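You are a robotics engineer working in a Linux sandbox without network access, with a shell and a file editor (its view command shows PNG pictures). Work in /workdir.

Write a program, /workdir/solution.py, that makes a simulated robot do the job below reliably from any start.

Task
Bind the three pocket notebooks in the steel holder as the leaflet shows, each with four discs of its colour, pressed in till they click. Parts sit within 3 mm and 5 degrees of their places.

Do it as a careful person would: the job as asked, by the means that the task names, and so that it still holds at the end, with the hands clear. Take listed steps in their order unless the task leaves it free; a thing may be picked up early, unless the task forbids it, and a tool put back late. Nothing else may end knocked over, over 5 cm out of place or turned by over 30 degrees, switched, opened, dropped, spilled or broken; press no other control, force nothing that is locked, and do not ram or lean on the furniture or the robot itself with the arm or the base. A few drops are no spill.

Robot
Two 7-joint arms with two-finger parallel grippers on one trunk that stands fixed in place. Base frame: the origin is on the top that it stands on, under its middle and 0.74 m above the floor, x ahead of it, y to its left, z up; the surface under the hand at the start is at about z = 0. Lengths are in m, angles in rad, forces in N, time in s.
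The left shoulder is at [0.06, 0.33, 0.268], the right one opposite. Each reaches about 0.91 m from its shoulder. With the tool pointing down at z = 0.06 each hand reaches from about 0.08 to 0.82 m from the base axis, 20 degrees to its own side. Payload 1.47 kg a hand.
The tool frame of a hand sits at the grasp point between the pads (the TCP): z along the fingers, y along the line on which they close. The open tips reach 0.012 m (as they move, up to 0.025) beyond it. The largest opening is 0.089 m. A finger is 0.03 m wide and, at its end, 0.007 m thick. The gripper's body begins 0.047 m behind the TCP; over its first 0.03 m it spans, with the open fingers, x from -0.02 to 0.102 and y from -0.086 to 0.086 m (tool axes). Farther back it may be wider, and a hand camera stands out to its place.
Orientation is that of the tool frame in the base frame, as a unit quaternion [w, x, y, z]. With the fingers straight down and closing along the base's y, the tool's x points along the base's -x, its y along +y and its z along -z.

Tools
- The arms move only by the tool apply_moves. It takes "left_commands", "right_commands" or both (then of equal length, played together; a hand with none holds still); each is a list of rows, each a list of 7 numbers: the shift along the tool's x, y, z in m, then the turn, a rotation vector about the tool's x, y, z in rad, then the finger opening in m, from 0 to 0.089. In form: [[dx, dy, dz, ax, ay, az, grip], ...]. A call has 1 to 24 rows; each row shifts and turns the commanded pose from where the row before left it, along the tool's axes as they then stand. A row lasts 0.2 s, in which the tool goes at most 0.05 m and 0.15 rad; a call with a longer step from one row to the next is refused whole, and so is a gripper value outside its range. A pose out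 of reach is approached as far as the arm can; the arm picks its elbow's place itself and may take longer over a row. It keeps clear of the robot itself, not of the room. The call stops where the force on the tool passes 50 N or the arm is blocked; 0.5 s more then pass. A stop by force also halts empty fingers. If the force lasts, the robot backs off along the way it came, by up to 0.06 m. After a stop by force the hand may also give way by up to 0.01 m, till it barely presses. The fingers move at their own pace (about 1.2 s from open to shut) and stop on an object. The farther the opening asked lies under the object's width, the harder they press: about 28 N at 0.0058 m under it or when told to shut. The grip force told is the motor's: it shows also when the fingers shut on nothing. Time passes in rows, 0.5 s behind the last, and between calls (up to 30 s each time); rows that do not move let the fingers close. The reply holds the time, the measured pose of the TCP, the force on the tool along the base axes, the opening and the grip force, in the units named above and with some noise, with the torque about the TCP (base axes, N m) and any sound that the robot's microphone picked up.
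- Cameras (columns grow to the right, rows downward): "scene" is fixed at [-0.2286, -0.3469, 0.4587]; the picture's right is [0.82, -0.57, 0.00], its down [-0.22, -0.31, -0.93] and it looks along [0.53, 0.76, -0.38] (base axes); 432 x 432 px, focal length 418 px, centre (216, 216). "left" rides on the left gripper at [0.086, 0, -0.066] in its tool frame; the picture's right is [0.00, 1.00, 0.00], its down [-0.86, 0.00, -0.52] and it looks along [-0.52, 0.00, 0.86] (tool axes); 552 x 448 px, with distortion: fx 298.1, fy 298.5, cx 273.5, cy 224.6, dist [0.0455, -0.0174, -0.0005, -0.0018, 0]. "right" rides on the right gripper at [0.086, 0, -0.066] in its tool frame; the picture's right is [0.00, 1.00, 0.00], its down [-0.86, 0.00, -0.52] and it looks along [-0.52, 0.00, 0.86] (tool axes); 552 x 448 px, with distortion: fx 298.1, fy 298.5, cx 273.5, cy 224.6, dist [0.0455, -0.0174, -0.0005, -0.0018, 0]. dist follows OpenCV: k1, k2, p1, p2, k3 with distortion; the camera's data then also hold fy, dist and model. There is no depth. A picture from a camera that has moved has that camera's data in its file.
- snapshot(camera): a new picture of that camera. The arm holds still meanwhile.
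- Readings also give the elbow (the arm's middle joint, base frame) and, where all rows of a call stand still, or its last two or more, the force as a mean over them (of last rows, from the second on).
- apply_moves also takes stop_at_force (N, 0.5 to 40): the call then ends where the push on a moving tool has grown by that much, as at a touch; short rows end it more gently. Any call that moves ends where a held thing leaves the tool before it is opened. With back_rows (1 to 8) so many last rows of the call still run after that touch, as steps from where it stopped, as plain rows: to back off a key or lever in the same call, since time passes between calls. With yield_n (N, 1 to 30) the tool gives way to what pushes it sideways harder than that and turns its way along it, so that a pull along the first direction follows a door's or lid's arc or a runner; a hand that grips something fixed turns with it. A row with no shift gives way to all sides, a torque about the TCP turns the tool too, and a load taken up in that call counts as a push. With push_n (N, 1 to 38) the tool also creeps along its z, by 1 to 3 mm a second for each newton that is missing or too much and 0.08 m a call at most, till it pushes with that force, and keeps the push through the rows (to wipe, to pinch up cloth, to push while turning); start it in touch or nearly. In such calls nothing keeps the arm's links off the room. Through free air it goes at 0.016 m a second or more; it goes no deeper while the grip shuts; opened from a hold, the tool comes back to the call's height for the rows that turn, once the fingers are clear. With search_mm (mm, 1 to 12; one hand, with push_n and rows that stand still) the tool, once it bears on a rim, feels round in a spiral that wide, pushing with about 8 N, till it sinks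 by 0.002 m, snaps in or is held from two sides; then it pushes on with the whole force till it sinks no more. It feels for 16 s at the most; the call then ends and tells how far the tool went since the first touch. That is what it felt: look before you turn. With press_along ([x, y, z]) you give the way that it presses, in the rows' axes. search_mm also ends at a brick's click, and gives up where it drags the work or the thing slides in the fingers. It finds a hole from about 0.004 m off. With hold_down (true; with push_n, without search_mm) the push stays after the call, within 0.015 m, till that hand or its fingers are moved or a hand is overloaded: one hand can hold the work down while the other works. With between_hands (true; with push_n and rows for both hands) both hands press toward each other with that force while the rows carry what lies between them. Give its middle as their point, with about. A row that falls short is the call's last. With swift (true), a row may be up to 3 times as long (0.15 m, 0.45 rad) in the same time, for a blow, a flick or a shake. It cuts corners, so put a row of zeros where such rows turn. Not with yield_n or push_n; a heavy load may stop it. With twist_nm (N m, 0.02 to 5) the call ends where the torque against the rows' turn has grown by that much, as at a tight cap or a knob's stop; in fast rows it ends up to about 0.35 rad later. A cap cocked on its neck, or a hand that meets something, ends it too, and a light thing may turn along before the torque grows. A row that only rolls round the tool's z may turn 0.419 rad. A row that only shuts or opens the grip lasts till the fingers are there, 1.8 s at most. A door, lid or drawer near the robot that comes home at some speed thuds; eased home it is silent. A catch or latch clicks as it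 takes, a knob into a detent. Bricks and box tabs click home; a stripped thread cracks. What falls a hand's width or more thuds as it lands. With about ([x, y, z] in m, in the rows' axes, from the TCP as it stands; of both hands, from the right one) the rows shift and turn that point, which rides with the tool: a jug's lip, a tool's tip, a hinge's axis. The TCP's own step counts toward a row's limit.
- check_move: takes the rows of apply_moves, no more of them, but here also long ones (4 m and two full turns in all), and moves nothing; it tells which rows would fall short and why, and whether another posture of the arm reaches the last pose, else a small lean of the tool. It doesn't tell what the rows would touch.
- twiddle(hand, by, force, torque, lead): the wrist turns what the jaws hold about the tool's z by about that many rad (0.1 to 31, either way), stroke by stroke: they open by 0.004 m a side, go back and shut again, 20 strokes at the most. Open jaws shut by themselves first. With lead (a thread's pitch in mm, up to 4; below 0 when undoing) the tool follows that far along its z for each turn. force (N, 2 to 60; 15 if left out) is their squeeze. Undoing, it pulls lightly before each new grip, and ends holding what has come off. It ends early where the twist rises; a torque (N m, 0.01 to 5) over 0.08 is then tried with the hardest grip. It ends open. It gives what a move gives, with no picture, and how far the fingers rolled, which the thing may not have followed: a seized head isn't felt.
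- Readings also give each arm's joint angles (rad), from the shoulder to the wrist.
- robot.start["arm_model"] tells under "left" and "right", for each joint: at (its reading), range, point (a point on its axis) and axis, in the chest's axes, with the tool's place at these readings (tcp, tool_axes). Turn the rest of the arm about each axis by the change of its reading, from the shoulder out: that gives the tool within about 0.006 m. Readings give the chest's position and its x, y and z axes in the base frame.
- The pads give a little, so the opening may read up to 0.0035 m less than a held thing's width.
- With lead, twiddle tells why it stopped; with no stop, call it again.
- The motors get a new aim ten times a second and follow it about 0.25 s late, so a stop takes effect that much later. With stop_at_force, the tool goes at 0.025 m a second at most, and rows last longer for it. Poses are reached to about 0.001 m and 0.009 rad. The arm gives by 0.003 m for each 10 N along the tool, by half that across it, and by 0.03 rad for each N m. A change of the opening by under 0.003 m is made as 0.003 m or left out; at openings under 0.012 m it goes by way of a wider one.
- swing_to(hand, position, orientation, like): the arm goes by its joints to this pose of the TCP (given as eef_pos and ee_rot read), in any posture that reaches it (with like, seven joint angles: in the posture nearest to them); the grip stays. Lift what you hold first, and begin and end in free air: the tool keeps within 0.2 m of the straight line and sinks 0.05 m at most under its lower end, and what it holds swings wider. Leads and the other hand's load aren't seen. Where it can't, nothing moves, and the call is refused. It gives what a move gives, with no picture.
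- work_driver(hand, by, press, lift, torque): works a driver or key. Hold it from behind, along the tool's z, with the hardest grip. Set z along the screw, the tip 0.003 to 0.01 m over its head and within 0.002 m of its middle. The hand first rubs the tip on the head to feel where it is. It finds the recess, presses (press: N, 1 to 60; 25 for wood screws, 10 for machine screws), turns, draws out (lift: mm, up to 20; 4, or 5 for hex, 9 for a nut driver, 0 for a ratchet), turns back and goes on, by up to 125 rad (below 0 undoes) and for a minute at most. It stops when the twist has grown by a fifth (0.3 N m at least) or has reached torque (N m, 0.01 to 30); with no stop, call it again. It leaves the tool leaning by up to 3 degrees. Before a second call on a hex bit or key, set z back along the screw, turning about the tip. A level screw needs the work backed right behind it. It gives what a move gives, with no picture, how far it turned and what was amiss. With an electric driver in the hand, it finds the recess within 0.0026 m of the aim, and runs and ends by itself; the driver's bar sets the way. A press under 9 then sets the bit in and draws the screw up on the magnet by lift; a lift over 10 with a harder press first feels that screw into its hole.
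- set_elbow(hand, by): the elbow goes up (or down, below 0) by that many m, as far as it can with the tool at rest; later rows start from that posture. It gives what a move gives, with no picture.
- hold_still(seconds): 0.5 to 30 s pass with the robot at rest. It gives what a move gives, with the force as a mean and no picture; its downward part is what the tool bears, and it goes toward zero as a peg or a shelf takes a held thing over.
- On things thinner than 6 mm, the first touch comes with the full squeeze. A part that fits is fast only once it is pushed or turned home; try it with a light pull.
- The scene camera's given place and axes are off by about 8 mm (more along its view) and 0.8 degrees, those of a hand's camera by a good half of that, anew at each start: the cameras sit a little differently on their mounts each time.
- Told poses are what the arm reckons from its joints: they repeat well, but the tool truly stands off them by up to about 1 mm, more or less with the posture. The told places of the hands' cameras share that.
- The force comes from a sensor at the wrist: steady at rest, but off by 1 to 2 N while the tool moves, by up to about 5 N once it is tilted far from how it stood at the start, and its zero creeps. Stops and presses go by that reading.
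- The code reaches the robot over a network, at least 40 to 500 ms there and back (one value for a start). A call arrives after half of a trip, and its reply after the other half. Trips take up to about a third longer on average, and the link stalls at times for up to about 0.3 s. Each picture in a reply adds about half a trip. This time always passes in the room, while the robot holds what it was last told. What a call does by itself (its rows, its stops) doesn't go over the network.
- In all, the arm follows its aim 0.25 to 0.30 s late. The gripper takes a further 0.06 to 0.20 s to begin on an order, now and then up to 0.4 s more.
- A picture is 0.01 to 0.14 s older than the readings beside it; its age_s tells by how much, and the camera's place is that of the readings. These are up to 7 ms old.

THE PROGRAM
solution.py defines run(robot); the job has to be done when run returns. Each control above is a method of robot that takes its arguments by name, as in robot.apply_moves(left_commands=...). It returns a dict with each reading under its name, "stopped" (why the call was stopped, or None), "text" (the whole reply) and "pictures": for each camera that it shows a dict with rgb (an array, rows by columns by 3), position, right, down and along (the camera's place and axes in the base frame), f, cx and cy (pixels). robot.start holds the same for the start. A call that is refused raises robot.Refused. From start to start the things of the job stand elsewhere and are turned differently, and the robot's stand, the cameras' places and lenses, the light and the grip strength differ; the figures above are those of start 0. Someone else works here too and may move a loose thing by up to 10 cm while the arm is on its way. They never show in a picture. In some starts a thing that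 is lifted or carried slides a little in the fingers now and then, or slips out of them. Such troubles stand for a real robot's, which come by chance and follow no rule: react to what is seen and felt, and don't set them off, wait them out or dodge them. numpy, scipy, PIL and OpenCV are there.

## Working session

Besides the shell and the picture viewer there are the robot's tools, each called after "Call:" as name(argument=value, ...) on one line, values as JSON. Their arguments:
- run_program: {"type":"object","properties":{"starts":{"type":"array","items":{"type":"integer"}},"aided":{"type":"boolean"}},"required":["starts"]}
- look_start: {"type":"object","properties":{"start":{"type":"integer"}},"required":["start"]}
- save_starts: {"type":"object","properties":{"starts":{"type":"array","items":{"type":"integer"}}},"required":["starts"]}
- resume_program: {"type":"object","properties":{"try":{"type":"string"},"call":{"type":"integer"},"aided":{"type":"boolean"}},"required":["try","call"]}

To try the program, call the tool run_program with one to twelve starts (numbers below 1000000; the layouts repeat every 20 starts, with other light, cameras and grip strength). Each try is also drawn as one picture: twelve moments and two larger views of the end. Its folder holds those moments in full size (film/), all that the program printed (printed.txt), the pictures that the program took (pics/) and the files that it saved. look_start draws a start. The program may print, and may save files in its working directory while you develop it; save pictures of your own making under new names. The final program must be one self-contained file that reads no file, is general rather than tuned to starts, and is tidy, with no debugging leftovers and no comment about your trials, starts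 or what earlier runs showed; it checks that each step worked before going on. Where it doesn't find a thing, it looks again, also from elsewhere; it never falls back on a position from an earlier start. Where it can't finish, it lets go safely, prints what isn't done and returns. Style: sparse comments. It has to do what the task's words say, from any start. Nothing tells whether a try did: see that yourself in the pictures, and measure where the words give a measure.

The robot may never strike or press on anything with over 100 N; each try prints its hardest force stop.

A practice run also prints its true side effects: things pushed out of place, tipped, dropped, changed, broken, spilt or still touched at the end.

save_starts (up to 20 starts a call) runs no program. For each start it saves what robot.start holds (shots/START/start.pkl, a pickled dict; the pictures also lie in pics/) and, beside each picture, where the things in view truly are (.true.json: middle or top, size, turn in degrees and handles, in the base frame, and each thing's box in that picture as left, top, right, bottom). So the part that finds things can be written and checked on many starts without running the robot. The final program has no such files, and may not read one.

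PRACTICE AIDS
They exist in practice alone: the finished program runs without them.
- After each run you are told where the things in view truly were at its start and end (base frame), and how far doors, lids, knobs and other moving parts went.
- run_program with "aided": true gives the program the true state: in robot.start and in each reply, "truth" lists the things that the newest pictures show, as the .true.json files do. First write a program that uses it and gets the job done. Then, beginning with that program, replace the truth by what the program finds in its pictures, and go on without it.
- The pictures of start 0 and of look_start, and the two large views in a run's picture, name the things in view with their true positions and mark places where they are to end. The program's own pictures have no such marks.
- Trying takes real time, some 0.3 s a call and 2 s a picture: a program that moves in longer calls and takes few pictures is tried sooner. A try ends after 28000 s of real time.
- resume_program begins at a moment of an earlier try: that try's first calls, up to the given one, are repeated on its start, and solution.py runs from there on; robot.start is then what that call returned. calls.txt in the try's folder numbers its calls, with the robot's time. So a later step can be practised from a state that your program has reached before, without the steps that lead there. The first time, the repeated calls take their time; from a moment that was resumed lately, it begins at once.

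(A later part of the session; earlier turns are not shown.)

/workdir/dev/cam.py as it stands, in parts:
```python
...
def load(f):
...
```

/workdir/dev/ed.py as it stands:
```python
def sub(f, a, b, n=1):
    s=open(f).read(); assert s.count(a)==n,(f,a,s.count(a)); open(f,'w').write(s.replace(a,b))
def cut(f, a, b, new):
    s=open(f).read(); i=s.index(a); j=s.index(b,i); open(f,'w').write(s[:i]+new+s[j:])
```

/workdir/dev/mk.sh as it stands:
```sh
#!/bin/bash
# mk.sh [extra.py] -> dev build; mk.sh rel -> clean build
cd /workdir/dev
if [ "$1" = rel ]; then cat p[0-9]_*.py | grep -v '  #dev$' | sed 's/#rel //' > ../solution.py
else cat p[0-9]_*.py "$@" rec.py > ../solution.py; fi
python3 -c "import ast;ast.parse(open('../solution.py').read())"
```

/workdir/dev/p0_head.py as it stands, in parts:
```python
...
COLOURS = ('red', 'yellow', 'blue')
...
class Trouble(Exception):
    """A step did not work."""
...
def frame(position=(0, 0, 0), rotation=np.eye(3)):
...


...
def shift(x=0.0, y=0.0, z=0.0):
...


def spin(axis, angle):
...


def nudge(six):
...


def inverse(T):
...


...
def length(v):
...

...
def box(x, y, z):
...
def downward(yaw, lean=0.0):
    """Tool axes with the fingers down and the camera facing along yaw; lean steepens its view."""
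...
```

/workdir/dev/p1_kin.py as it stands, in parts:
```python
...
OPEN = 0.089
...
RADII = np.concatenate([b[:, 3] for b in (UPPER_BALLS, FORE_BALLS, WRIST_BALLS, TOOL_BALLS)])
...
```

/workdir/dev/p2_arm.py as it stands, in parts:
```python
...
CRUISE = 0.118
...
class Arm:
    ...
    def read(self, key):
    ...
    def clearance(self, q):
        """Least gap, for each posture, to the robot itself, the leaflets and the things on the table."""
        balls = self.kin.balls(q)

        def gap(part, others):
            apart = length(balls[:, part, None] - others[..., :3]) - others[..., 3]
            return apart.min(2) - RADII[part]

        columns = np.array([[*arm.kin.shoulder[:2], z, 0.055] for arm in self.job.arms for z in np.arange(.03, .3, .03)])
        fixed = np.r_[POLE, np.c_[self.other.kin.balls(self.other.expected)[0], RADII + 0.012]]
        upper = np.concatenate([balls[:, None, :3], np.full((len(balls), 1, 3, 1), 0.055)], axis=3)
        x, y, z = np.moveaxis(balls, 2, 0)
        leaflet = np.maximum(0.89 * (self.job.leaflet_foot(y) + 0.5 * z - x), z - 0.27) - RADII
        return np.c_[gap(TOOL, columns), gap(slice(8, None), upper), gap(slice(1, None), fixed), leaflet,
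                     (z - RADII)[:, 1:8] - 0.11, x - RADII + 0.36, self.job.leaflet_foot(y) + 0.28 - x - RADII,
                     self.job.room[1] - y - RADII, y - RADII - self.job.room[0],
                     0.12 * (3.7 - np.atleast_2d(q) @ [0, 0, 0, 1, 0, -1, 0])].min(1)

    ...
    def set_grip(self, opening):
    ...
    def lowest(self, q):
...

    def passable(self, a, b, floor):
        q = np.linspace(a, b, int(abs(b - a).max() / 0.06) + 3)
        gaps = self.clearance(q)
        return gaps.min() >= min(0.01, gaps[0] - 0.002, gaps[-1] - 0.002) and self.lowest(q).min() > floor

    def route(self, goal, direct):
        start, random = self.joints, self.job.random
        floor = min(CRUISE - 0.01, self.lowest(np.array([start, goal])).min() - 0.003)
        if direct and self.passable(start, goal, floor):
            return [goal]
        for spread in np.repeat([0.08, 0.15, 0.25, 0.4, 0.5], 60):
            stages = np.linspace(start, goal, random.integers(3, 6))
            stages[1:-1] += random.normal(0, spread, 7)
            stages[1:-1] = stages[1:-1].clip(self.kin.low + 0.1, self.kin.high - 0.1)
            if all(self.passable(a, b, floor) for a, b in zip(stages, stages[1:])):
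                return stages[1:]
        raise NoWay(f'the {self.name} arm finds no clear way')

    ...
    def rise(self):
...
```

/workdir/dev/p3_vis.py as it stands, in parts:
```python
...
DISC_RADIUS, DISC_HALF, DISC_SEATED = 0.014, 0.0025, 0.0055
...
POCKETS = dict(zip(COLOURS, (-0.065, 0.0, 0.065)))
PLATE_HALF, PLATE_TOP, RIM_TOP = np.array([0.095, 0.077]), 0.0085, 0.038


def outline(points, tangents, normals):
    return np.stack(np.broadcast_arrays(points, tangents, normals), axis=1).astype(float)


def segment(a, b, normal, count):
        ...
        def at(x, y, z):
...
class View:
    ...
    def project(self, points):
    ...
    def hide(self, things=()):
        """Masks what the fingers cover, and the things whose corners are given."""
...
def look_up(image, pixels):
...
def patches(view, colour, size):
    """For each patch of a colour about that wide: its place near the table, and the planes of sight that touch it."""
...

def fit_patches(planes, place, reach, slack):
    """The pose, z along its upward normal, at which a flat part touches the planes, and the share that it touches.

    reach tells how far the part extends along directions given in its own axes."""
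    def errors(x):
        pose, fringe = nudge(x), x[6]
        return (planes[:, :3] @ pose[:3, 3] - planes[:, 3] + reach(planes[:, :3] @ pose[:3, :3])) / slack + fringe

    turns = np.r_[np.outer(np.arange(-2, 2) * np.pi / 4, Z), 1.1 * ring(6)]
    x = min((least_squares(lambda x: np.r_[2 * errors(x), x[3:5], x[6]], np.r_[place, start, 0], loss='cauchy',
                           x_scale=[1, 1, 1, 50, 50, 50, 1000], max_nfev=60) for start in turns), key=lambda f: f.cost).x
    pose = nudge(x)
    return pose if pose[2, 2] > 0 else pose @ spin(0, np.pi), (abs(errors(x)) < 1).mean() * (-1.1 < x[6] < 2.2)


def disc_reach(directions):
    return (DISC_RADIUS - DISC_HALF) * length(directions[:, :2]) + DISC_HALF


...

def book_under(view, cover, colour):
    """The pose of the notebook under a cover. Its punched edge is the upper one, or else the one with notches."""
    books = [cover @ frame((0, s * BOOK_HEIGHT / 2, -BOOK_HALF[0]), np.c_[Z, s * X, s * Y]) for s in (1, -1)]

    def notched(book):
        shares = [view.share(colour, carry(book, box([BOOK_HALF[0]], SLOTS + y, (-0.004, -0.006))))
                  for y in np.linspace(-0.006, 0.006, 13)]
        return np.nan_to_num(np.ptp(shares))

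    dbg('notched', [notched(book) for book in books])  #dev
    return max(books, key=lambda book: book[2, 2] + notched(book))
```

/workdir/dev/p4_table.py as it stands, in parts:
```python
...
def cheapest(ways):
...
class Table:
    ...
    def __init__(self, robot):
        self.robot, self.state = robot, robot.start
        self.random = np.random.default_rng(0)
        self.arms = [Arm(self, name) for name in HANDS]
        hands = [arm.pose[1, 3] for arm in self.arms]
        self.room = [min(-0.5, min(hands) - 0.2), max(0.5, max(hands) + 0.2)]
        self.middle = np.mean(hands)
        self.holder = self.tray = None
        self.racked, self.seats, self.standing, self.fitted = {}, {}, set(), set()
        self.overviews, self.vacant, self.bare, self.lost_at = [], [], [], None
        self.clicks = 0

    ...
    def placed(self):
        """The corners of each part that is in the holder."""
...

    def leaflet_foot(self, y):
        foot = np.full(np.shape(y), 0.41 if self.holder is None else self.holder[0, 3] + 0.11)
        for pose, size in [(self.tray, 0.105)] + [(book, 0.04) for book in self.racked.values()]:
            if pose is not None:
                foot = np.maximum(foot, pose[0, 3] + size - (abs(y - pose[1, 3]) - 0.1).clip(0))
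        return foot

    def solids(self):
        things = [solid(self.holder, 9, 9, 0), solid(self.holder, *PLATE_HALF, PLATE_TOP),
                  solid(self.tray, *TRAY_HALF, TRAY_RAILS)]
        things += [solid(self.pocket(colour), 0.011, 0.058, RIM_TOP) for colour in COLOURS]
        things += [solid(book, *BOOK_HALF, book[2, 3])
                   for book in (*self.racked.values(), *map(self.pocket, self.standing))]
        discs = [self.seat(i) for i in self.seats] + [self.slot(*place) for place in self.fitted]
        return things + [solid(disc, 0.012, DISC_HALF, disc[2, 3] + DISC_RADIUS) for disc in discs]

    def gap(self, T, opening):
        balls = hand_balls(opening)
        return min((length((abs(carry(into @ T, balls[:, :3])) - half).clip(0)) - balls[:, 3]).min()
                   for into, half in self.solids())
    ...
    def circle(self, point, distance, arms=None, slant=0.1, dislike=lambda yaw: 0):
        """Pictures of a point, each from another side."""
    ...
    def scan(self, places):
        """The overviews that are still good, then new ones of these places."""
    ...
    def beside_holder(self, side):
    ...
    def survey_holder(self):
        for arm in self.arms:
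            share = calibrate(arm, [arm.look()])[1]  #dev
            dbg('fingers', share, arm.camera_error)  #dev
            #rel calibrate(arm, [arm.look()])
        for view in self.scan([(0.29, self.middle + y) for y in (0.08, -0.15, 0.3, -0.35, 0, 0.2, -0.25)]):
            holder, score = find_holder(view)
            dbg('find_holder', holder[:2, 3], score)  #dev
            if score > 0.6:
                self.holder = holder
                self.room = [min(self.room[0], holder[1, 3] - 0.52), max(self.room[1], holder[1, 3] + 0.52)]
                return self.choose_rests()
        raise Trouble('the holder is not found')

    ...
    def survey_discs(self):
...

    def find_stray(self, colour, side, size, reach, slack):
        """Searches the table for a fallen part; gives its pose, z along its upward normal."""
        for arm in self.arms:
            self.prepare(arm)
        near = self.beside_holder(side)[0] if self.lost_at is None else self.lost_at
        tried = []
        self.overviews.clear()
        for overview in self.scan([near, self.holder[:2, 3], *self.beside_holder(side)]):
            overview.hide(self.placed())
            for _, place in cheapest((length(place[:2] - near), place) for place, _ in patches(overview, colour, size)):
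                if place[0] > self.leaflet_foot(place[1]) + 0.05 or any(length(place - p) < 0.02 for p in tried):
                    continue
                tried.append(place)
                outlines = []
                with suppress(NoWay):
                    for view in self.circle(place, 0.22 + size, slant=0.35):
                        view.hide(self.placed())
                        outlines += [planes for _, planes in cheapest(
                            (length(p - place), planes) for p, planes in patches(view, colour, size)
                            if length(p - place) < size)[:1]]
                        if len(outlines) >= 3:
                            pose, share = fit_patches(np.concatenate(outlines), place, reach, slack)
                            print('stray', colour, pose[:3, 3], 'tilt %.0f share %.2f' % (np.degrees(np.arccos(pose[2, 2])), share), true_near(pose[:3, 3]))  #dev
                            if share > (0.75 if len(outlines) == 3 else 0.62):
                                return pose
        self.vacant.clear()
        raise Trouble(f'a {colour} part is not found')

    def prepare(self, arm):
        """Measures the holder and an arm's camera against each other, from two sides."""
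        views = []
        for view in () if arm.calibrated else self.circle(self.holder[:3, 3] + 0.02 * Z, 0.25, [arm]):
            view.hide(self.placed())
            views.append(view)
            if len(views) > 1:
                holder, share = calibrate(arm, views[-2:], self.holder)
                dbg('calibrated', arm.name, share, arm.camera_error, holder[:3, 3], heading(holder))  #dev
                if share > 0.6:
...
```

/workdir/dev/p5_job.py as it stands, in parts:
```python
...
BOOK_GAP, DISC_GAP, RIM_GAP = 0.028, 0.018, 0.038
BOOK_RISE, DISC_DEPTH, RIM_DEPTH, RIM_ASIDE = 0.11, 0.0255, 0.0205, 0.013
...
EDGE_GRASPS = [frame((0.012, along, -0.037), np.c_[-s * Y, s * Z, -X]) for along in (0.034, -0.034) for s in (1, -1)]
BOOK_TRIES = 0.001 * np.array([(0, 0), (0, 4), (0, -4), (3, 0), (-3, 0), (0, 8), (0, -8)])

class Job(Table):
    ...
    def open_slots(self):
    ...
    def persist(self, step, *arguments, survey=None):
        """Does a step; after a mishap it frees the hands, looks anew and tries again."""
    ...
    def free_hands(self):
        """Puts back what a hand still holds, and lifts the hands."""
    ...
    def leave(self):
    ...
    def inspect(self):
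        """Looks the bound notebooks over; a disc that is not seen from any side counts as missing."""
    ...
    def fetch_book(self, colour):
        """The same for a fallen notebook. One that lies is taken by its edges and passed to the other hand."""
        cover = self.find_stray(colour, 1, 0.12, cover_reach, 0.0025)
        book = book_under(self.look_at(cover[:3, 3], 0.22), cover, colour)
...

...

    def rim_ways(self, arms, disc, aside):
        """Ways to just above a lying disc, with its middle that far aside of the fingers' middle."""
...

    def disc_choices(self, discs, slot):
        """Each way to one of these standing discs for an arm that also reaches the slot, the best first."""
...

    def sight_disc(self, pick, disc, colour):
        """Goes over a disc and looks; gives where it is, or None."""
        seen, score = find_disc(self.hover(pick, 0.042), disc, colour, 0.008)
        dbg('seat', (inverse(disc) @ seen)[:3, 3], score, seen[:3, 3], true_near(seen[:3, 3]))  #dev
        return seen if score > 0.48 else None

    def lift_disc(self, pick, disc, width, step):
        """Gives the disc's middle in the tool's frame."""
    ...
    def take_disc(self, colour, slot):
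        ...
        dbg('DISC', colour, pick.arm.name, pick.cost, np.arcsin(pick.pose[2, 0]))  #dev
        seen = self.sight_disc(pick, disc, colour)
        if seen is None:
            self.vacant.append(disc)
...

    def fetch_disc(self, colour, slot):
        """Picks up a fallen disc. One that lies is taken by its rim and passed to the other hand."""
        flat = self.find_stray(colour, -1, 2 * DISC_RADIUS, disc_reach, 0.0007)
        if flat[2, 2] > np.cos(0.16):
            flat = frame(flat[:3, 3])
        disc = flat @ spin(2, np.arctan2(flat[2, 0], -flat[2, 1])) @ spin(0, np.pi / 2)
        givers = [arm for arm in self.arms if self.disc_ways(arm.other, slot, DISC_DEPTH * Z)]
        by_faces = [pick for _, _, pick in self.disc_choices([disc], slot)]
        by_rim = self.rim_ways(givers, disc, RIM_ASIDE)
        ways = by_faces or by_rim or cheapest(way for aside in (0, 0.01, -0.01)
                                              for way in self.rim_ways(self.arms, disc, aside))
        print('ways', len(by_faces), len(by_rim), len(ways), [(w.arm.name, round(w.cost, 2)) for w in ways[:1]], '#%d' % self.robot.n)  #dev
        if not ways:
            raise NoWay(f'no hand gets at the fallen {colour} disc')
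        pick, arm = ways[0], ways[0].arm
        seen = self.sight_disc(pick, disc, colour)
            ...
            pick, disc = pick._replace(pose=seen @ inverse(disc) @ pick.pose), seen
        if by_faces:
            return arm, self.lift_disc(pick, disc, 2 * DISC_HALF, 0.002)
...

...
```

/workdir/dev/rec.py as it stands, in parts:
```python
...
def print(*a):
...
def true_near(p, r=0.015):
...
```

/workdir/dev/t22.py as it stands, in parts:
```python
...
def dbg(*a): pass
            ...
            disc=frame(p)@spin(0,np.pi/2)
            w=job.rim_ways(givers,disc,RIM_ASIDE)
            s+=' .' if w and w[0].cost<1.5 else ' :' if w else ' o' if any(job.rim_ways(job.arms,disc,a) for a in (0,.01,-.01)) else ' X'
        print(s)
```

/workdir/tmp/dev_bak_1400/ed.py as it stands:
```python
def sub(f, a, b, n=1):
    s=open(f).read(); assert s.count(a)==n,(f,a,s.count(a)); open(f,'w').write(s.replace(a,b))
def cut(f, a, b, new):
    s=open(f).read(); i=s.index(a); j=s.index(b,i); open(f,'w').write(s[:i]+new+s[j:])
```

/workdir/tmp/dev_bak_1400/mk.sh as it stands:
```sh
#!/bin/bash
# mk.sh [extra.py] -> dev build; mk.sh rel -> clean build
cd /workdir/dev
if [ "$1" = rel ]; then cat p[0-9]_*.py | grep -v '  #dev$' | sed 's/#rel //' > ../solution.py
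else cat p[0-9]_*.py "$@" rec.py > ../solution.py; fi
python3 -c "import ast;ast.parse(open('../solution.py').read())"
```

View /workdir/tmp/m.png

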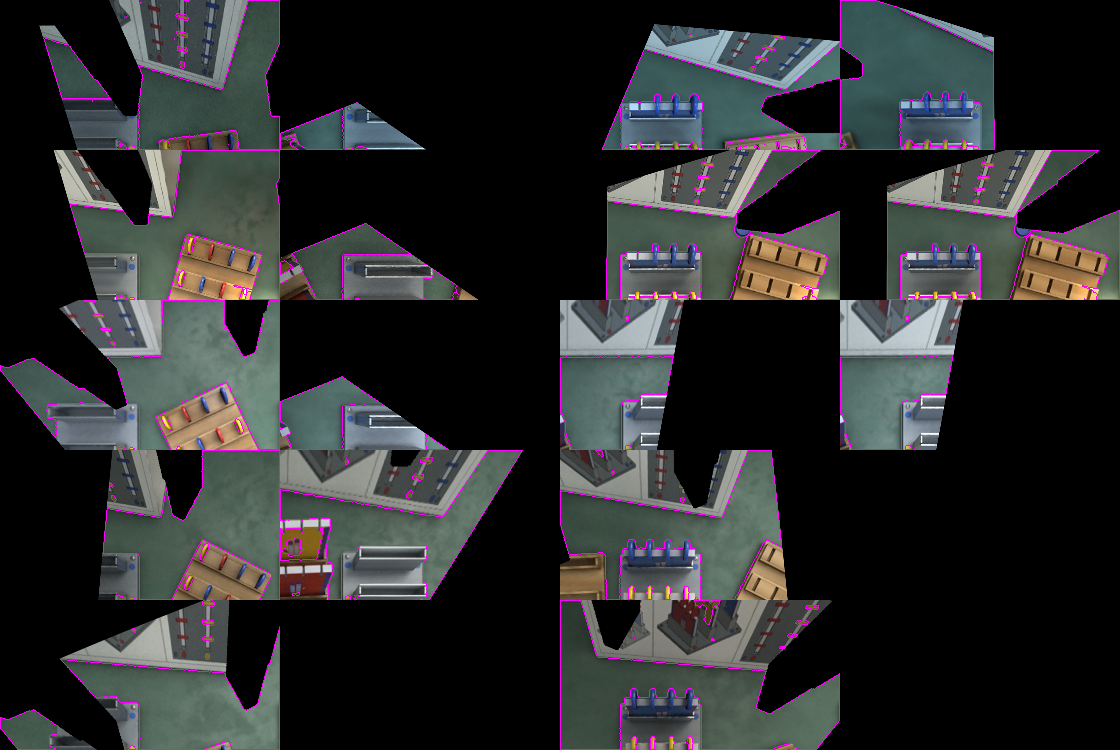

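```bash
cd /workdir/dev; cat > t25.py <<'EOF'
import pickle,glob,numpy as np
for d in sorted(glob.glob('/workdir/runs/0*')):
    try: log=pickle.load(open(d+'/log.pkl','rb'))
    except Exception: continue
    last={}
    for n,(name,k,r) in enumerate(log):
        if not isinstance(r,dict): continue
        for x in r.get('truth') or ():
            if x['name'] in ('leaflet','disc rack','notebook rack') and 'centre' in x:
                key=next((q for q in last if q[0]==x['name'] and np.linalg.norm(np.subtract(last[q][1],x['centre']))<.25),(x['name'],len(last)))
                if key in last and np.linalg.norm(np.subtract(last[key][1],x['centre']))>.006: print(d[-12:],key,last[key],'->',n,x['centre'],x['yaw'])
                last[key]=(n,x['centre'],x['yaw'])
EOF
python3 t25.py; cat ../runs/027_start42/printed.txt | tail -5; ls ../runs/027_start42
```

```text
/012_start17 ('leaflet', 0) (134, [0.532, 0.039, 0.133], -94.0) -> 136 [0.533, 0.109, 0.133] -92.0
/025_start14 ('notebook rack', 0) (98, [0.302, 0.514, 0.013], -102.0) -> 99 [0.315, 0.511, 0.013] -102.0
/025_start14 ('notebook rack', 0) (146, [0.315, 0.511, 0.013], -102.0) -> 147 [0.327, 0.509, 0.013] -102.0
/027_start42 ('leaflet', 3) (476, [0.606, 0.257, 0.133], -106.0) -> 629 [0.619, 0.233, 0.133] -109.0
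setback: no hand gets at the fallen blue disc
stray blue [0.2128 0.3134 0.0039] tilt 3 share 1.00 [('bind', [0.212, 0.314, 0.003], -36.0, 90)]
ways 0 0 0 [] #728
setback: no hand gets at the fallen blue disc
not done: blue disc 4
calls.txt
film
film.png
log.pkl
pics
printed.txt
solution.py
trace.txt
```

```bash
cd /workdir/runs; awk '/#587 /,/#630 /' 027_start42/trace.txt | cut -c1-170; grep -n 'inspect' 027_start42/trace.txt; python3 - <<'EOF'
import pickle
log=pickle.load(open('/workdir/runs/027_start42/log.pkl','rb'))
for n,(name,k,r) in enumerate(log):
    if n>400 and isinstance(r,dict) and name=='snapshot':
        for x in r.get('truth') or ():
            if x['name']=='leaflet': print(n,x['centre'],x['yaw'])
EOF
```

```text
  #587 snapshot left
stray blue [0.213  0.3133 0.0033] tilt 2 share 1.00 [('bind', [0.212, 0.314, 0.003], -36.0, 90)]
ways 0 0 0 [] #587
setback: no hand gets at the fallen blue disc
   at fit_disc ('blue', 3) #587 [('bind', [0.212, 0.314, 0.003], -36.0, 90)]
  #588 swing l t921 0  [0.3195, 0.1274, 0.3155] F [-0.5, -0.3, 0.3] op 0.0889 0.0 q [0.47, -0.48, 0.04, 2.24, 0.21, 1.44, -1.88] dq 0.00 
  #589 snapshot left
    find_tray [0.2768 0.1183] 0.84507376
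  #590 swing l t923 0  [0.3081, 0.1502, 0.1865] F [-0.3, -0.3, 0.5] op 0.0889 0.0 q [0.44, -0.48, 0.05, 2.61, 0.25, 1.08, -1.99] dq 0.02 
  #591 snapshot left
    tray [0.2768 0.1185] 0.87631714 ------------
  #592 swing l t926 0  [0.3495, 0.443, 0.2567] F [-0.4, -0.4, 0.2] op 0.0889 0.2 q [-0.45, -0.54, 0.0, 2.45, 0.12, 1.27, -0.99] dq 0.03 
  #593 swing l t929 0  [0.1109, 0.6251, 0.3287] F [-0.1, -0.4, 0.2] op 0.0889 0.0 q [-1.35, -0.61, -0.03, 2.3, -0.02, 1.45, 0.03] dq 0.05 
  #594 swing r t931 0  [0.2592, 0.0773, 0.1865] F [1.0, 0.4, -0.5] op 0.0884 0.0 q [0.95, -0.13, 0.16, 2.38, 0.05, 0.7, -0.11] dq 0.00 
  #595 snapshot right
    tray [0.2744 0.1182] 1.0 ------------
  #596 swing r t935 0  [0.2355, 0.1357, 0.1868] F [1.0, 0.6, -0.9] op 0.0884 0.1 q [1.28, 0.15, 0.0, 1.99, -0.23, 1.04, 1.8] dq 0.08 
  #597 snapshot right
    tray [0.274  0.1199] 0.97596157 ------------
  #598 swing r t939 0  [0.2009, 0.0997, 0.3158] F [1.1, 0.7, -0.5] op 0.0884 0.2 q [1.26, -0.25, -0.0, 2.11, -0.02, 1.08, 0.09] dq 0.02 
  #599 snapshot right
  #600 swing r t941 0  [0.0998, 0.0916, 0.2693] F [0.8, 0.7, -0.2] op 0.0884 0.0 q [1.39, -0.31, 0.07, 2.29, 0.05, 0.99, -0.26] dq 0.07 
  #601 swing_to REFUSED it found no way there; nothing moved {'hand': 'right', 'position': [-0.007661540251612236, 0.07454604113566075, 0.23865485173807793], 'like': [1.3
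  #602 swing_to REFUSED it found no way there; nothing moved {'hand': 'right', 'position': [-0.005771762888537778, 0.05599845355295906, 0.18514466364380233], 'like': [1.3
  #603 swing_to REFUSED it found no way there; nothing moved {'hand': 'right', 'position': [0.01591188313788306, 0.07974430669370512, 0.21141946120098964], 'like': [1.378
  #604 swing r t944 0  [0.3539, -0.3902, 0.329] F [0.8, 0.5, -0.6] op 0.0884 0.1 q [-0.19, -0.61, -0.01, 2.3, -0.0, 1.45, 0.0] dq 0.01 
  #605 swing l t947 0  [0.5114, 0.2996, 0.5928] F [-0.3, -0.6, 0.8] op 0.0889 0.1 q [-0.66, -0.49, 0.62, 1.65, -0.09, 1.21, -0.41] dq 0.02 
  #606 swing l t949 0  [0.3241, -0.1107, 0.5437] F [-0.1, -0.4, 0.5] op 0.0889 0.0 q [-0.08, -0.47, 0.94, 1.66, 0.02, 1.09, -0.9] dq 0.01 
  #607 swing_to REFUSED it found no way there; nothing moved {'hand': 'left', 'position': [-0.15616097217050007, -0.1999949148543029, 0.4777119618900311], 'like': [0.4869
  #608 swing l t952 0  [0.2128, -0.1371, 0.4313] F [-0.2, -0.7, 0.6] op 0.0889 0.1 q [0.22, -0.49, 0.93, 1.9, 0.06, 1.08, -1.19] dq 0.03 
  #609 swing_to REFUSED it found no way there; nothing moved {'hand': 'left', 'position': [0.05946509665842777, -0.1420666935087595, 0.33997452630648217], 'like': [0.4541
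  #610 swing_to REFUSED it found no way there; nothing moved {'hand': 'left', 'position': [-0.1032928446370408, -0.09121556558993174, 0.2970271726201799], 'like': [0.7110
  #611 swing l t955 0  [0.4515, 0.3618, 0.3971] F [-0.3, -0.7, 0.1] op 0.0889 0.0 q [-0.55, -0.54, 0.44, 2.1, 0.01, 1.26, -0.57] dq 0.04 
  #612 swing l t957 0  [0.1114, 0.6237, 0.3286] F [-0.5, -0.6, 0.3] op 0.0889 0.0 q [-1.36, -0.62, -0.03, 2.3, -0.02, 1.46, 0.02] dq 0.04 
  #613 swing r t959 0  [0.3096, -0.1481, 0.3016] F [0.7, 0.0, -1.0] op 0.0884 0.1 q [0.23, -0.56, 0.44, 2.29, -0.01, 1.44, -0.35] dq 0.02 
  #614 swing r t961 0  [0.1689, -0.0095, 0.2587] F [0.8, 0.0, -1.4] op 0.0884 0.0 q [0.55, -0.46, 0.76, 2.28, -0.01, 1.35, -0.65] dq 0.02 
  #615 swing_to REFUSED it found no way there; nothing moved {'hand': 'right', 'position': [-0.044694939441830464, 0.017116475635598635, 0.2106311633641395], 'like': [0.8
  #616 swing r t962 0  [0.0598, 0.0197, 0.2122] F [1.0, -0.1, -1.2] op 0.0884 0.1 q [0.66, -0.37, 0.94, 2.29, 0.09, 1.28, -1.0] dq 0.01 
  #617 swing_to REFUSED it found no way there; nothing moved {'hand': 'right', 'position': [-0.06733353999719105, 0.020346328685141454, 0.18799289979063138], 'like': [0.8
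  #618 swing_to REFUSED it found no way there; nothing moved {'hand': 'right', 'position': [0.02759457035082253, -0.033377441050955504, 0.1646844506111633], 'like': [0.61
  #619 swing r t965 0  [0.0387, 0.0506, 0.213] F [0.9, 0.2, -0.8] op 0.0884 0.0 q [0.95, -0.25, 0.7, 2.27, 0.03, 1.17, -1.23] dq 0.00 
  #620 swing_to REFUSED it found no way there; nothing moved {'hand': 'right', 'position': [-0.028929143282260004, 0.05065481942724745, 0.20183408652376197], 'like': [1.2
  #621 swing_to REFUSED it found no way there; nothing moved {'hand': 'right', 'position': [-0.0617826365986795, 0.0176741988249976, 0.19854091179502092], 'like': [1.2089
  #622 swing_to REFUSED it found no way there; nothing moved {'hand': 'right', 'position': [0.009725608655411194, 0.048577272584109765, 0.21154573998058043], 'like': [1.1
  #623 swing_to REFUSED it found no way there; nothing moved {'hand': 'right', 'position': [-0.08155466440053244, 0.025405834449495873, 0.21472422180486408], 'like': [1.2
  #624 swing_to REFUSED it found no way there; nothing moved {'hand': 'right', 'position': [-0.0627113188160091, -0.036055054170661925, 0.13766610437418253], 'like': [1.3
  #625 swing_to REFUSED it found no way there; nothing moved {'hand': 'right', 'position': [-0.04514841743054599, 0.05695514307729317, 0.18656523381984097], 'like': [1.14
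  #626 swing r t968 0  [0.2335, -0.0248, 0.2303] F [0.8, 0.4, -1.1] op 0.0884 0.1 q [0.55, -0.39, 0.56, 2.35, 0.01, 1.2, -0.77] dq 0.01 
  #627 swing r t970 0  [0.3544, -0.1875, 0.2721] F [0.7, 0.5, -0.9] op 0.0884 0.1 q [0.16, -0.51, 0.32, 2.36, 0.01, 1.3, -0.36] dq 0.01 
  #628 swing r t972 0  [0.3547, -0.3885, 0.3277] F [0.8, 0.5, -0.7] op 0.0884 0.0 q [-0.21, -0.61, 0.01, 2.3, 0.0, 1.45, -0.0] dq 0.01 
  #629 swing l t975 0  [0.6061, 0.2668, 0.1872] F [-0.8, 2.2, 5.8] op 0.0891 0.0 q [-0.06, 0.27, 0.1, 1.84, 0.22, 1.01, -0.51] dq 0.02 
  #630 swing l t977 0  [0.2204, -0.1276, 0.2221] F [-0.1, -0.4, 0.6] op 0.0889 0.1 q [0.49, -0.05, 0.7, 2.14, 0.16, 0.91, -1.3] dq 0.19 
670:    inspect [1.   1.   1.   0.85 0.96 1.   0.95 0.92 0.98 0.99 1.  ]
926:    inspect [1.   1.   1.   1.   0.95 0.94 0.97 1.   1.   1.   1.  ]
```

```bash
cd /workdir/dev; cat > /tmp/e.py <<'EOF'
exec(open('/workdir/dev/ed.py').read())
cut('p2_arm.py',"    def passable(","        for spread in",'''    def route(self, goal, direct):
        start, random = self.joints, self.job.random
        gap = min(0.01, self.clearance([start, goal]).min() - 0.002)
        floor = min(CRUISE - 0.01, self.lowest([start, goal]).min() - 0.003)

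        def passable(a, b):
            q = np.linspace(a, b, int(abs(b - a).max() / 0.06) + 3)
            return self.clearance(q).min() > gap and self.lowest(q).min() > floor

        if direct and passable(start, goal):
            return [goal]
''')
sub('p2_arm.py',"if all(self.passable(a, b, floor) for a, b in zip(stages, stages[1:])):","if all(map(passable, stages, stages[1:])):")
sub('p2_arm.py',"self.job.leaflet_foot(y) + 0.28 - x - RADII","self.job.back + 0.28 - x - RADII")
cut('p4_table.py',"    def leaflet_foot(","    def solids",'''    def leaflet_foot(self, y):
        """How far back the table is known to be free of the leaflets."""
        spans = [(pose[0, 3] + size, pose[1, 3], 0.1) for pose, size in
                 [(self.tray, 0.105)] + [(book, 0.04) for book in self.racked.values()] if pose is not None]
        foot = np.full(np.shape(y), self.back)
        for x, middle, half in spans + self.bare:
            foot = np.maximum(foot, x - (abs(y - middle) - half).clip(0))
        return foot

    def note_bare(self, views, place, size):
        """Records the farthest strip of bare table that is seen behind a fallen part."""
        for x in np.arange(0.08, -0.05, -0.005):
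            strip = place * [1, 1, 0] + box([x], np.linspace(-0.08, 0.08, 17), [0])
            green = np.max([look_up(view.free * view.kinds['green'], view.project(strip)) for view in views], axis=0)
            if ((green > 0.5) | (length((strip - place)[:, :2]) < size / 2 + 0.004)).all():
                self.bare = [(place[0] + x, place[1], 0.06)]
                return

''')
sub('p4_table.py',"        self.middle = np.mean(hands)\n","        self.middle, self.back = np.mean(hands), 0.41\n")
sub('p4_table.py',"                self.holder = holder\n                self.room","                self.holder, self.back = holder, holder[0, 3] + 0.11\n                self.room")
cut('p4_table.py',"    def find_stray(","    def prepare",'''    def examine(self, place, colour, form):
        """Looks at a patch of colour from several sides; gives its pose if it has the form of the part."""
        views, outlines = [], []
        with suppress(NoWay):
            for view in self.circle(place, 0.22 + form.size, slant=0.35):
                view.hide(self.placed())
                views.append(view)
                found = [(length(at - place), planes) for at, planes in patches(view, colour, form.size)]
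                outlines += [planes for distance, planes in cheapest(found)[:1] if distance < form.size]
                if len(outlines) >= 3:
                    pose, share = fit_patches(np.concatenate(outlines), place, form)
                    print('stray', colour, pose[:3, 3], 'tilt %.0f share %.2f' % (np.degrees(np.arccos(pose[2, 2])), share), true_near(pose[:3, 3]))  #dev
                    if share > (0.75 if len(outlines) == 3 else 0.62):
                        self.note_bare(self.overviews + views, pose[:3, 3], form.size)
                        dbg('bare', self.bare)  #dev
                        return pose
                if len(views) - len(outlines) > 1:
                    break

    def find_stray(self, colour, side, form):
        """Searches the table for a fallen part; gives its pose, z along its upward normal."""
        for arm in self.arms:
            self.prepare(arm)
        near = self.beside_holder(side)[0] if self.lost_at is None else self.lost_at
        tried = []
        self.overviews.clear()
        for overview in self.scan([near, self.holder[:2, 3], *self.beside_holder(side)]):
            overview.hide(self.placed())
            for _, place in cheapest((length(at[:2] - near), at) for at, _ in patches(overview, colour, form.size)):
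                self.note_bare(self.overviews, place, form.size)
                if 0.03 < place[0] < self.leaflet_foot(place[1]) + 0.05 and all(length(place - at) > 0.02 for at in tried):
                    tried.append(place)
                    pose = self.examine(place, colour, form)
                    if pose is not None:
                        return pose
        self.vacant.clear()
        raise Trouble(f'a {colour} part is not found')

''')
cut('p3_vis.py',"def fit_patches(","    turns =",'''def fit_patches(planes, place, form):
    """The pose, z along its upward normal, at which a flat part touches the planes, and the share that it touches."""
    def errors(x):
        pose, fringe = nudge(x), x[6]
        return (planes[:, :3] @ pose[:3, 3] - planes[:, 3] + form.reach(planes[:, :3] @ pose[:3, :3])) / form.slack + fringe

''')
cut('p3_vis.py',"def disc_reach","def book_under","")
sub('p3_vis.py',"""PLATE_HALF, PLATE_TOP, RIM_TOP = np.array([0.095, 0.077]), 0.0085, 0.038
""","""PLATE_HALF, PLATE_TOP, RIM_TOP = np.array([0.095, 0.077]), 0.0085, 0.038

# A lying part: its width, the error of its outline, and how far it reaches along directions in its own axes.
Form = namedtuple('Form', 'size slack reach')
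DISC_FORM = Form(2 * DISC_RADIUS, 0.0007, lambda along: (DISC_RADIUS - DISC_HALF) * length(along[:, :2]) + DISC_HALF)
COVER_FORM = Form(0.12, 0.0025, lambda along: abs(along) @ [0.047, 0.037, 0])
""")
sub('p5_job.py',"self.find_stray(colour, 1, 0.12, cover_reach, 0.0025)","self.find_stray(colour, 1, COVER_FORM)")
sub('p5_job.py',"self.find_stray(colour, -1, 2 * DISC_RADIUS, disc_reach, 0.0007)","self.find_stray(colour, -1, DISC_FORM)")
cut('p5_job.py',"    def rim_ways(","    def disc_choices",'''    def rim_ways(self, arms, disc, grasps):
        """Ways to just above a lying disc, for grasps given by the lean and how far aside of the fingers it lies."""
        return cheapest(self.way(arm, disc @ spin(0, -np.pi / 2) @ frame(rotation=downward(yaw, lean)) @
                                 shift(aside, 0, -RIM_DEPTH - 0.005), RIM_GAP, CRUISE - disc[2, 3])
                        for arm in arms for lean, aside in grasps for yaw in np.arange(36) * np.pi / 18)

''')
sub('p5_job.py',"""        by_rim = self.rim_ways(givers, disc, RIM_ASIDE)
        ways = by_faces or by_rim or cheapest(way for aside in (0, 0.01, -0.01)
                                              for way in self.rim_ways(self.arms, disc, aside))
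""","""        by_rim = self.rim_ways(givers, disc, [(0.04, RIM_ASIDE)])
        ways = by_faces or by_rim or self.rim_ways(self.arms, disc, RIM_GRASPS)
""")
sub('p5_job.py',"            flat = frame(flat[:3, 3])\n","            flat = shift(*flat[:2, 3], max(flat[2, 3], DISC_HALF))\n")
sub('p5_job.py',"BOOK_TRIES =","RIM_GRASPS = [(0, 0), (.03, .01), (-.03, -.01), (.25, .012), (.5, .012), (.75, .012), (-.25, -.0135), (-.5, -.0135)]\nBOOK_TRIES =")
sub('p5_job.py','''    def sight_disc(self, pick, disc, colour):
        """Goes over a disc and looks; gives where it is, or None."""''','''    def sight_disc(self, pick, disc, colour, least):
        """Goes over a disc and looks; gives the corrected way and the disc's pose."""''')
sub('p5_job.py',"        return seen if score > 0.48 else None\n","""        if score < least:
            self.vacant.append(disc)
            raise Trouble(f'the {colour} disc is not where it was')
        return pick._replace(pose=seen @ inverse(disc) @ pick.pose), seen
""")
cut('p5_job.py',"        seen = self.sight_disc(pick, disc, colour)\n        if seen is None","    def fetch_disc","""        return pick.arm, self.lift_disc(*self.sight_disc(pick, disc, colour, 0.48), 2 * DISC_HALF, 0.004)

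""")
cut('p5_job.py',"        pick, arm = ways[0], ways[0].arm","        if by_faces:","""        pick, disc = self.sight_disc(ways[0], disc, colour, 0.3)
        arm = pick.arm
""")
sub('t22.py',"w=job.rim_ways(givers,disc,RIM_ASIDE)","job.bare=[(x+.012,y,.06)]; w=job.rim_ways(givers,disc,[(.04,RIM_ASIDE)])")
sub('t22.py',"' o' if any(job.rim_ways(job.arms,disc,a) for a in (0,.01,-.01)) else ' X'","next((' %d'%i for i,g in enumerate(RIM_GRASPS) if job.rim_ways(job.arms,disc,[g])),' X')")
EOF
python3 /tmp/e.py; ./mk.sh; nproc; for s in 41 42 37; do python3 t22.py 027_start$s > /tmp/cov$s.txt 2>&1 & done; wait; cat /tmp/cov4[12].txt /tmp/cov37.txt
```

```text
2
027_start41 [0.3364 0.3753] [0.359 0.152]
0.51  1 1 1 1 X X X 1 1 1 : . . . . . . . .
0.48  1 1 1 X X X X X 1 1 4 # 4 4 . . . . .
0.45  1 1 6 X X X X X X . X # # # # 4 4 . .
0.42  1 4 # # # # # # # : # # # # # # # . .
0.39  0 0 # # # # # # # 0 # # # # # # . . .
0.36  0 0 # # # # # # # 0 # # # # # # . . .
0.33  0 0 # # # # # # # 2 # # # # # # . . .
0.30  0 0 # # # # # # # # # # # # # . . . .
0.27  0 0 # # # # # # # . . # # # # . . . .
0.24  0 0 2 # # # # # 2 . . . . . . . . . .
0.21  0 0 0 3 4 5 5 4 3 3 : . . . . . . . .
0.18  0 0 3 3 3 4 4 4 4 3 3 2 . . . . . . .
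0.15  0 0 3 3 4 5 X 7 5 4 3 3 . . . . . . .
0.12  0 3 3 4 5 # # # # 5 4 3 3 . . . . . .
0.09  0 3 3 4 # # # # # # 4 3 3 . . . 4 4 4
027_start42 [0.337  0.3256] [0.275 0.119]
0.51  1 1 1 1 X X X 1 1 . . . . . . . . . .
0.48  1 1 1 X X X X X . . . . . . . . . . .
0.45  1 1 6 X X X X X X . . . . . . . . . .
0.42  1 4 # # # # # # # 4 . . . . . . . . .
0.39  0 0 # # # # # # # . 0 0 0 4 0 . . . .
0.36  0 0 # # # # # # # # # # # # # . . . .
0.33  0 0 # # # # # # # # # # # # # . . . .
0.30  0 0 # # # # # # # # # # # # # . . . .
0.27  0 0 # # # # # # # # # # # # # . . . .
0.24  0 0 2 # # # # # 2 . # # # # # # . . .
0.21  0 0 3 4 5 X 5 4 3 . # # # # # # . . .
0.18  0 3 3 4 4 7 4 4 3 3 # # # # . . . . .
0.15  3 3 4 5 5 X 5 4 4 3 3 . . . . . . . .
0.12  3 4 5 # # # # 7 4 3 3 . . . . . . . .
0.09  3 4 5 # # # # # 5 4 3 . . . 2 4 4 4 :
027_start37 [ 0.2859 -0.0237] [ 0.233 -0.269]
0.46  . . . . X X X . . . . . . : : : : . .
0.43  . . . : X X X : . . . . . . : : : . .
0.40  . . 6 X X X X X X . . . . . . . . . .
0.37  . . # # # # # # # . . . . . . . . . .
0.34  . . # # # # # # # . . . . . # # . . .
0.31  . . # # # # # # # . # # # # # # . . .
0.28  . . # # # # # # # . # # # # # # . . .
0.25  . . # # # # # # # . . # # # # # # : .
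0.22  . . # # # # # # # . . # # # # # # 3 3
0.19  . . 2 # # # # # 2 . . # # # # # # 4 3
0.16  . . . 0 2 3 2 0 . . . # # # # # # 4 4
0.13  . . . . . . . . . . 3 # # 7 # # # 7 4
0.10  . . . 3 4 4 . . . . 3 4 5 # # # # # 5
0.07  . . 5 5 5 5 5 . . . 3 4 5 # # # # # 7
```

```bash
cd /workdir/dev; cat > /tmp/e.py <<'EOF'
exec(open('/workdir/dev/ed.py').read())
sub('p4_table.py',"""        for x in np.arange(0.08, -0.05, -0.005):
            strip = place * [1, 1, 0] + box([x], np.linspace(-0.08, 0.08, 17), [0])
""","""        for x in np.arange(min(place[0] + 0.08, self.back + 0.19), self.back, -0.005):
            strip = box([x], place[1] + np.linspace(-0.08, 0.08, 17), [0])
""")
sub('p4_table.py',"self.bare = [(place[0] + x, place[1], 0.06)]","self.bare.append((x, place[1], 0.06))")
sub('p4_table.py',"dbg('bare', self.bare)","dbg('bare', self.leaflet_foot(place[1]), self.back)")
EOF
python3 /tmp/e.py
cat > x_rest.py <<'EOF'


def run(robot):
    job = Job(robot)
    job.standing = set(COLOURS)
    try:
        for arm in job.arms: arm.set_grip(OPEN); arm.rise()
        job.survey_holder(); job.survey_discs()
        job.fitted = set(job.open_slots())
        for arm in job.arms: job.prepare(arm)
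        job.inspect()
        print('open', job.open_slots())
        for place in job.open_slots():
            with suppress(Trouble):
                job.persist(job.fit_disc, *place, survey=job.survey_discs)
            job.free_hands()
    except Trouble as t: print('T', t)
    job.leave()
    print('open', job.open_slots())
EOF
./mk.sh x_rest.py
```

```text
(no output)
```

Call:
resume_program(try="027_start42", call=349, aided=true)

```text
start 42: the program ran to its end; ended at 538 s after 18 calls; force stops 0; side effects: none; picture: runs/028_start42/film.png
truly, at the start (base frame, m): pocket notebook middle [0.271, 0.533, 0.049], turned -72.0 degrees; pocket notebook middle [0.333, 0.553, 0.049], turned -72.0 degrees; binding disc middle [0.222, 0.055, 0.026], turned -83.0 degrees; binding disc middle [0.279, 0.1, 0.026], turned -83.0 degrees; binding disc middle [0.335, 0.146, 0.026], turned -83.0 degrees; binding disc middle [0.217, 0.092, 0.026], turned -83.0 degrees; binding disc middle [0.269, 0.176, 0.026], turned -83.0 degrees; binding disc middle [0.283, 0.063, 0.026], turned -83.0 degrees; binding disc middle [0.33, 0.183, 0.026], turned -83.0 degrees; binding disc middle [0.212, 0.13, 0.026], turned -83.0 degrees; binding disc middle [0.274, 0.138, 0.026], turned -83.0 degrees; binding disc middle [0.34, 0.108, 0.026], turned -83.0 degrees; binding disc middle [0.345, 0.07, 0.026], turned -83.0 degrees; thumb nut middle [0.407, -0.06, 0.017], turned 90.0 degrees; urethane buffer middle [0.347, -0.06, 0.02], turned -90.0 degrees; thumb nut middle [0.407, -0.12, 0.017], turned 90.0 degrees
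truly, at the end (base frame, m): pocket notebook middle [0.272, 0.325, 0.045], turned -90.0 degrees; pocket notebook middle [0.337, 0.324, 0.045], turned -90.0 degrees; pocket notebook middle [0.402, 0.324, 0.045], turned -90.0 degrees; binding disc middle [0.272, 0.363, 0.088], turned -90.0 degrees; binding disc middle [0.272, 0.337, 0.088], turned -90.0 degrees; binding disc middle [0.272, 0.287, 0.088], turned -90.0 degrees; binding disc middle [0.337, 0.286, 0.088], turned -90.0 degrees; binding disc middle [0.198, 0.222, 0.003], turned 13.0 degrees; binding disc middle [0.402, 0.337, 0.088], turned -90.0 degrees; binding disc middle [0.402, 0.286, 0.088], turned -90.0 degrees; binding disc middle [0.402, 0.312, 0.088], turned -90.0 degrees; die plate middle [0.297, -0.325, 0.047], turned -90.0 degrees; brass spacer middle [0.287, -0.06, 0.021], turned -90.0 degrees; disc rack middle [0.275, 0.119, 0.01], turned -83.0 degrees; short punch pin middle [0.402, -0.307, 0.03], turned -90.0 degrees; urethane buffer middle [0.347, -0.06, 0.02], turned -90.0 degrees
T the holder is not found
open [('red', 0), ('red', 1), ('red', 2), ('red', 3), ('yellow', 0), ('yellow', 1), ('yellow', 2), ('yellow', 3), ('blue', 0), ('blue', 1), ('blue', 2), ('blue', 3)]
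```

Call:
resume_program(try="027_start41", call=372, aided=true)

```text
start 41: the program ran to its end; ended at 722 s after 87 calls; force stops 0; side effects: none; picture: runs/029_start41/film.png
truly, at the start (base frame, m): pocket notebook middle [0.335, 0.575, 0.049], turned -62.0 degrees; pocket notebook middle [0.393, 0.606, 0.049], turned -62.0 degrees; pocket notebook middle [0.278, 0.545, 0.049], turned -62.0 degrees; binding disc middle [0.316, 0.223, 0.026], turned -106.0 degrees; binding disc middle [0.286, 0.113, 0.026], turned -106.0 degrees; binding disc middle [0.356, 0.133, 0.026], turned -106.0 degrees; binding disc middle [0.425, 0.153, 0.026], turned -106.0 degrees; binding disc middle [0.296, 0.15, 0.026], turned -106.0 degrees; binding disc middle [0.376, 0.206, 0.026], turned -106.0 degrees; binding disc middle [0.345, 0.096, 0.026], turned -106.0 degrees; binding disc middle [0.436, 0.189, 0.026], turned -106.0 degrees; binding disc middle [0.306, 0.186, 0.026], turned -106.0 degrees; binding disc middle [0.366, 0.17, 0.026], turned -106.0 degrees; binding disc middle [0.415, 0.116, 0.026], turned -106.0 degrees; binding disc middle [0.405, 0.08, 0.026], turned -106.0 degrees; thumb nut middle [0.407, -0.01, 0.017], turned 90.0 degrees
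truly, at the end (base frame, m): pocket notebook middle [0.272, 0.374, 0.045], turned -90.0 degrees; pocket notebook middle [0.337, 0.375, 0.045], turned -90.0 degrees; pocket notebook middle [0.402, 0.375, 0.045], turned -90.0 degrees; binding disc middle [0.272, 0.362, 0.088], turned -90.0 degrees; binding disc middle [0.272, 0.387, 0.088], turned -90.0 degrees; binding disc middle [0.272, 0.336, 0.088], turned -90.0 degrees; binding disc middle [0.272, 0.413, 0.088], turned -90.0 degrees; binding disc middle [0.337, 0.387, 0.088], turned -90.0 degrees; binding disc middle [0.337, 0.337, 0.088], turned -90.0 degrees; binding disc middle [0.337, 0.362, 0.088], turned -90.0 degrees; binding disc middle [0.337, 0.413, 0.088], turned -90.0 degrees; binding disc middle [0.402, 0.337, 0.088], turned -90.0 degrees; binding disc middle [0.402, 0.413, 0.088], turned 90.0 degrees; binding disc middle [0.402, 0.388, 0.088], turned -90.0 degrees; binding disc middle [0.402, 0.362, 0.088], turned -90.0 degrees; short punch pin middle [0.402, -0.257, 0.03], turned -90.0 degrees
open [('blue', 3)]
stray blue [0.4795 0.2123 0.0036] tilt 2 share 0.95 [('bind', [0.479, 0.212, 0.003], 58.0, 90)]
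ways 0 1 1 [('right', np.float64(1.61))] #46
open []
```

```bash
cd /workdir/dev; cat >> x_rest.py <<'EOF'


def find_holder(view):
    b = [t['centre'] for t in _truth if t['name'].startswith('pock')]
    return (frame((*np.mean(b, 0)[:2], 0)), 1) if len(b) == 3 else (frame(), 0)
EOF
./mk.sh x_rest.py
```

```text
(no output)
```

Call:
resume_program(try="027_start42", call=349, aided=true)

```text
start 42: the program ran to its end; ended at 569 s after 33 calls; force stops 0; side effects: none; picture: runs/030_start42/film.png
truly, at the start (base frame, m): pocket notebook middle [0.271, 0.533, 0.049], turned -72.0 degrees; pocket notebook middle [0.333, 0.553, 0.049], turned -72.0 degrees; binding disc middle [0.222, 0.055, 0.026], turned -83.0 degrees; binding disc middle [0.279, 0.1, 0.026], turned -83.0 degrees; binding disc middle [0.335, 0.146, 0.026], turned -83.0 degrees; binding disc middle [0.217, 0.092, 0.026], turned -83.0 degrees; binding disc middle [0.269, 0.176, 0.026], turned -83.0 degrees; binding disc middle [0.283, 0.063, 0.026], turned -83.0 degrees; binding disc middle [0.33, 0.183, 0.026], turned -83.0 degrees; binding disc middle [0.212, 0.13, 0.026], turned -83.0 degrees; binding disc middle [0.274, 0.138, 0.026], turned -83.0 degrees; binding disc middle [0.34, 0.108, 0.026], turned -83.0 degrees; binding disc middle [0.345, 0.07, 0.026], turned -83.0 degrees; thumb nut middle [0.407, -0.06, 0.017], turned 90.0 degrees; urethane buffer middle [0.347, -0.06, 0.02], turned -90.0 degrees; thumb nut middle [0.407, -0.12, 0.017], turned 90.0 degrees
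truly, at the end (base frame, m): pocket notebook middle [0.272, 0.325, 0.045], turned -90.0 degrees; pocket notebook middle [0.337, 0.324, 0.045], turned -90.0 degrees; pocket notebook middle [0.402, 0.324, 0.045], turned -90.0 degrees; binding disc middle [0.272, 0.363, 0.088], turned -90.0 degrees; binding disc middle [0.272, 0.337, 0.088], turned -90.0 degrees; binding disc middle [0.272, 0.312, 0.088], turned -90.0 degrees; binding disc middle [0.272, 0.287, 0.088], turned -90.0 degrees; binding disc middle [0.337, 0.362, 0.088], turned -90.0 degrees; binding disc middle [0.337, 0.337, 0.088], turned -90.0 degrees; binding disc middle [0.337, 0.312, 0.088], turned -90.0 degrees; binding disc middle [0.337, 0.286, 0.088], turned -90.0 degrees; binding disc middle [0.198, 0.222, 0.003], turned 13.0 degrees; binding disc middle [0.402, 0.337, 0.088], turned -90.0 degrees; binding disc middle [0.402, 0.286, 0.088], turned -90.0 degrees; binding disc middle [0.402, 0.312, 0.088], turned -90.0 degrees; short punch pin middle [0.402, -0.307, 0.03], turned -90.0 degrees
open []
open []
```

Call:
resume_program(try="027_start42", call=478, aided=true)

```text
start 42: the program ran to its end; ended at 809 s after 31 calls; force stops 0; side effects: none; picture: runs/031_start42/film.png
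truly, at the start (base frame, m): pocket notebook middle [0.271, 0.533, 0.049], turned -72.0 degrees; pocket notebook middle [0.333, 0.553, 0.049], turned -72.0 degrees; binding disc middle [0.222, 0.055, 0.026], turned -83.0 degrees; binding disc middle [0.279, 0.1, 0.026], turned -83.0 degrees; binding disc middle [0.335, 0.146, 0.026], turned -83.0 degrees; binding disc middle [0.217, 0.092, 0.026], turned -83.0 degrees; binding disc middle [0.269, 0.176, 0.026], turned -83.0 degrees; binding disc middle [0.283, 0.063, 0.026], turned -83.0 degrees; binding disc middle [0.33, 0.183, 0.026], turned -83.0 degrees; binding disc middle [0.212, 0.13, 0.026], turned -83.0 degrees; binding disc middle [0.274, 0.138, 0.026], turned -83.0 degrees; binding disc middle [0.34, 0.108, 0.026], turned -83.0 degrees; binding disc middle [0.345, 0.07, 0.026], turned -83.0 degrees; thumb nut middle [0.407, -0.06, 0.017], turned 90.0 degrees; urethane buffer middle [0.347, -0.06, 0.02], turned -90.0 degrees; thumb nut middle [0.407, -0.12, 0.017], turned 90.0 degrees
truly, at the end (base frame, m): pocket notebook middle [0.272, 0.325, 0.045], turned -90.0 degrees; pocket notebook middle [0.337, 0.324, 0.045], turned -90.0 degrees; pocket notebook middle [0.402, 0.324, 0.045], turned -90.0 degrees; binding disc middle [0.272, 0.363, 0.088], turned -90.0 degrees; binding disc middle [0.272, 0.337, 0.088], turned -90.0 degrees; binding disc middle [0.272, 0.312, 0.088], turned -90.0 degrees; binding disc middle [0.272, 0.287, 0.088], turned -90.0 degrees; binding disc middle [0.337, 0.362, 0.088], turned -90.0 degrees; binding disc middle [0.337, 0.337, 0.088], turned -90.0 degrees; binding disc middle [0.337, 0.312, 0.088], turned -90.0 degrees; binding disc middle [0.337, 0.286, 0.088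], turned -90.0 degrees; binding disc middle [0.212, 0.315, 0.003], turned -13.0 degrees; binding disc middle [0.402, 0.337, 0.088], turned -90.0 degrees; binding disc middle [0.402, 0.286, 0.088], turned -90.0 degrees; binding disc middle [0.402, 0.312, 0.088], turned -90.0 degrees; short punch pin middle [0.402, -0.307, 0.03], turned -90.0 degrees
open []
open []
```

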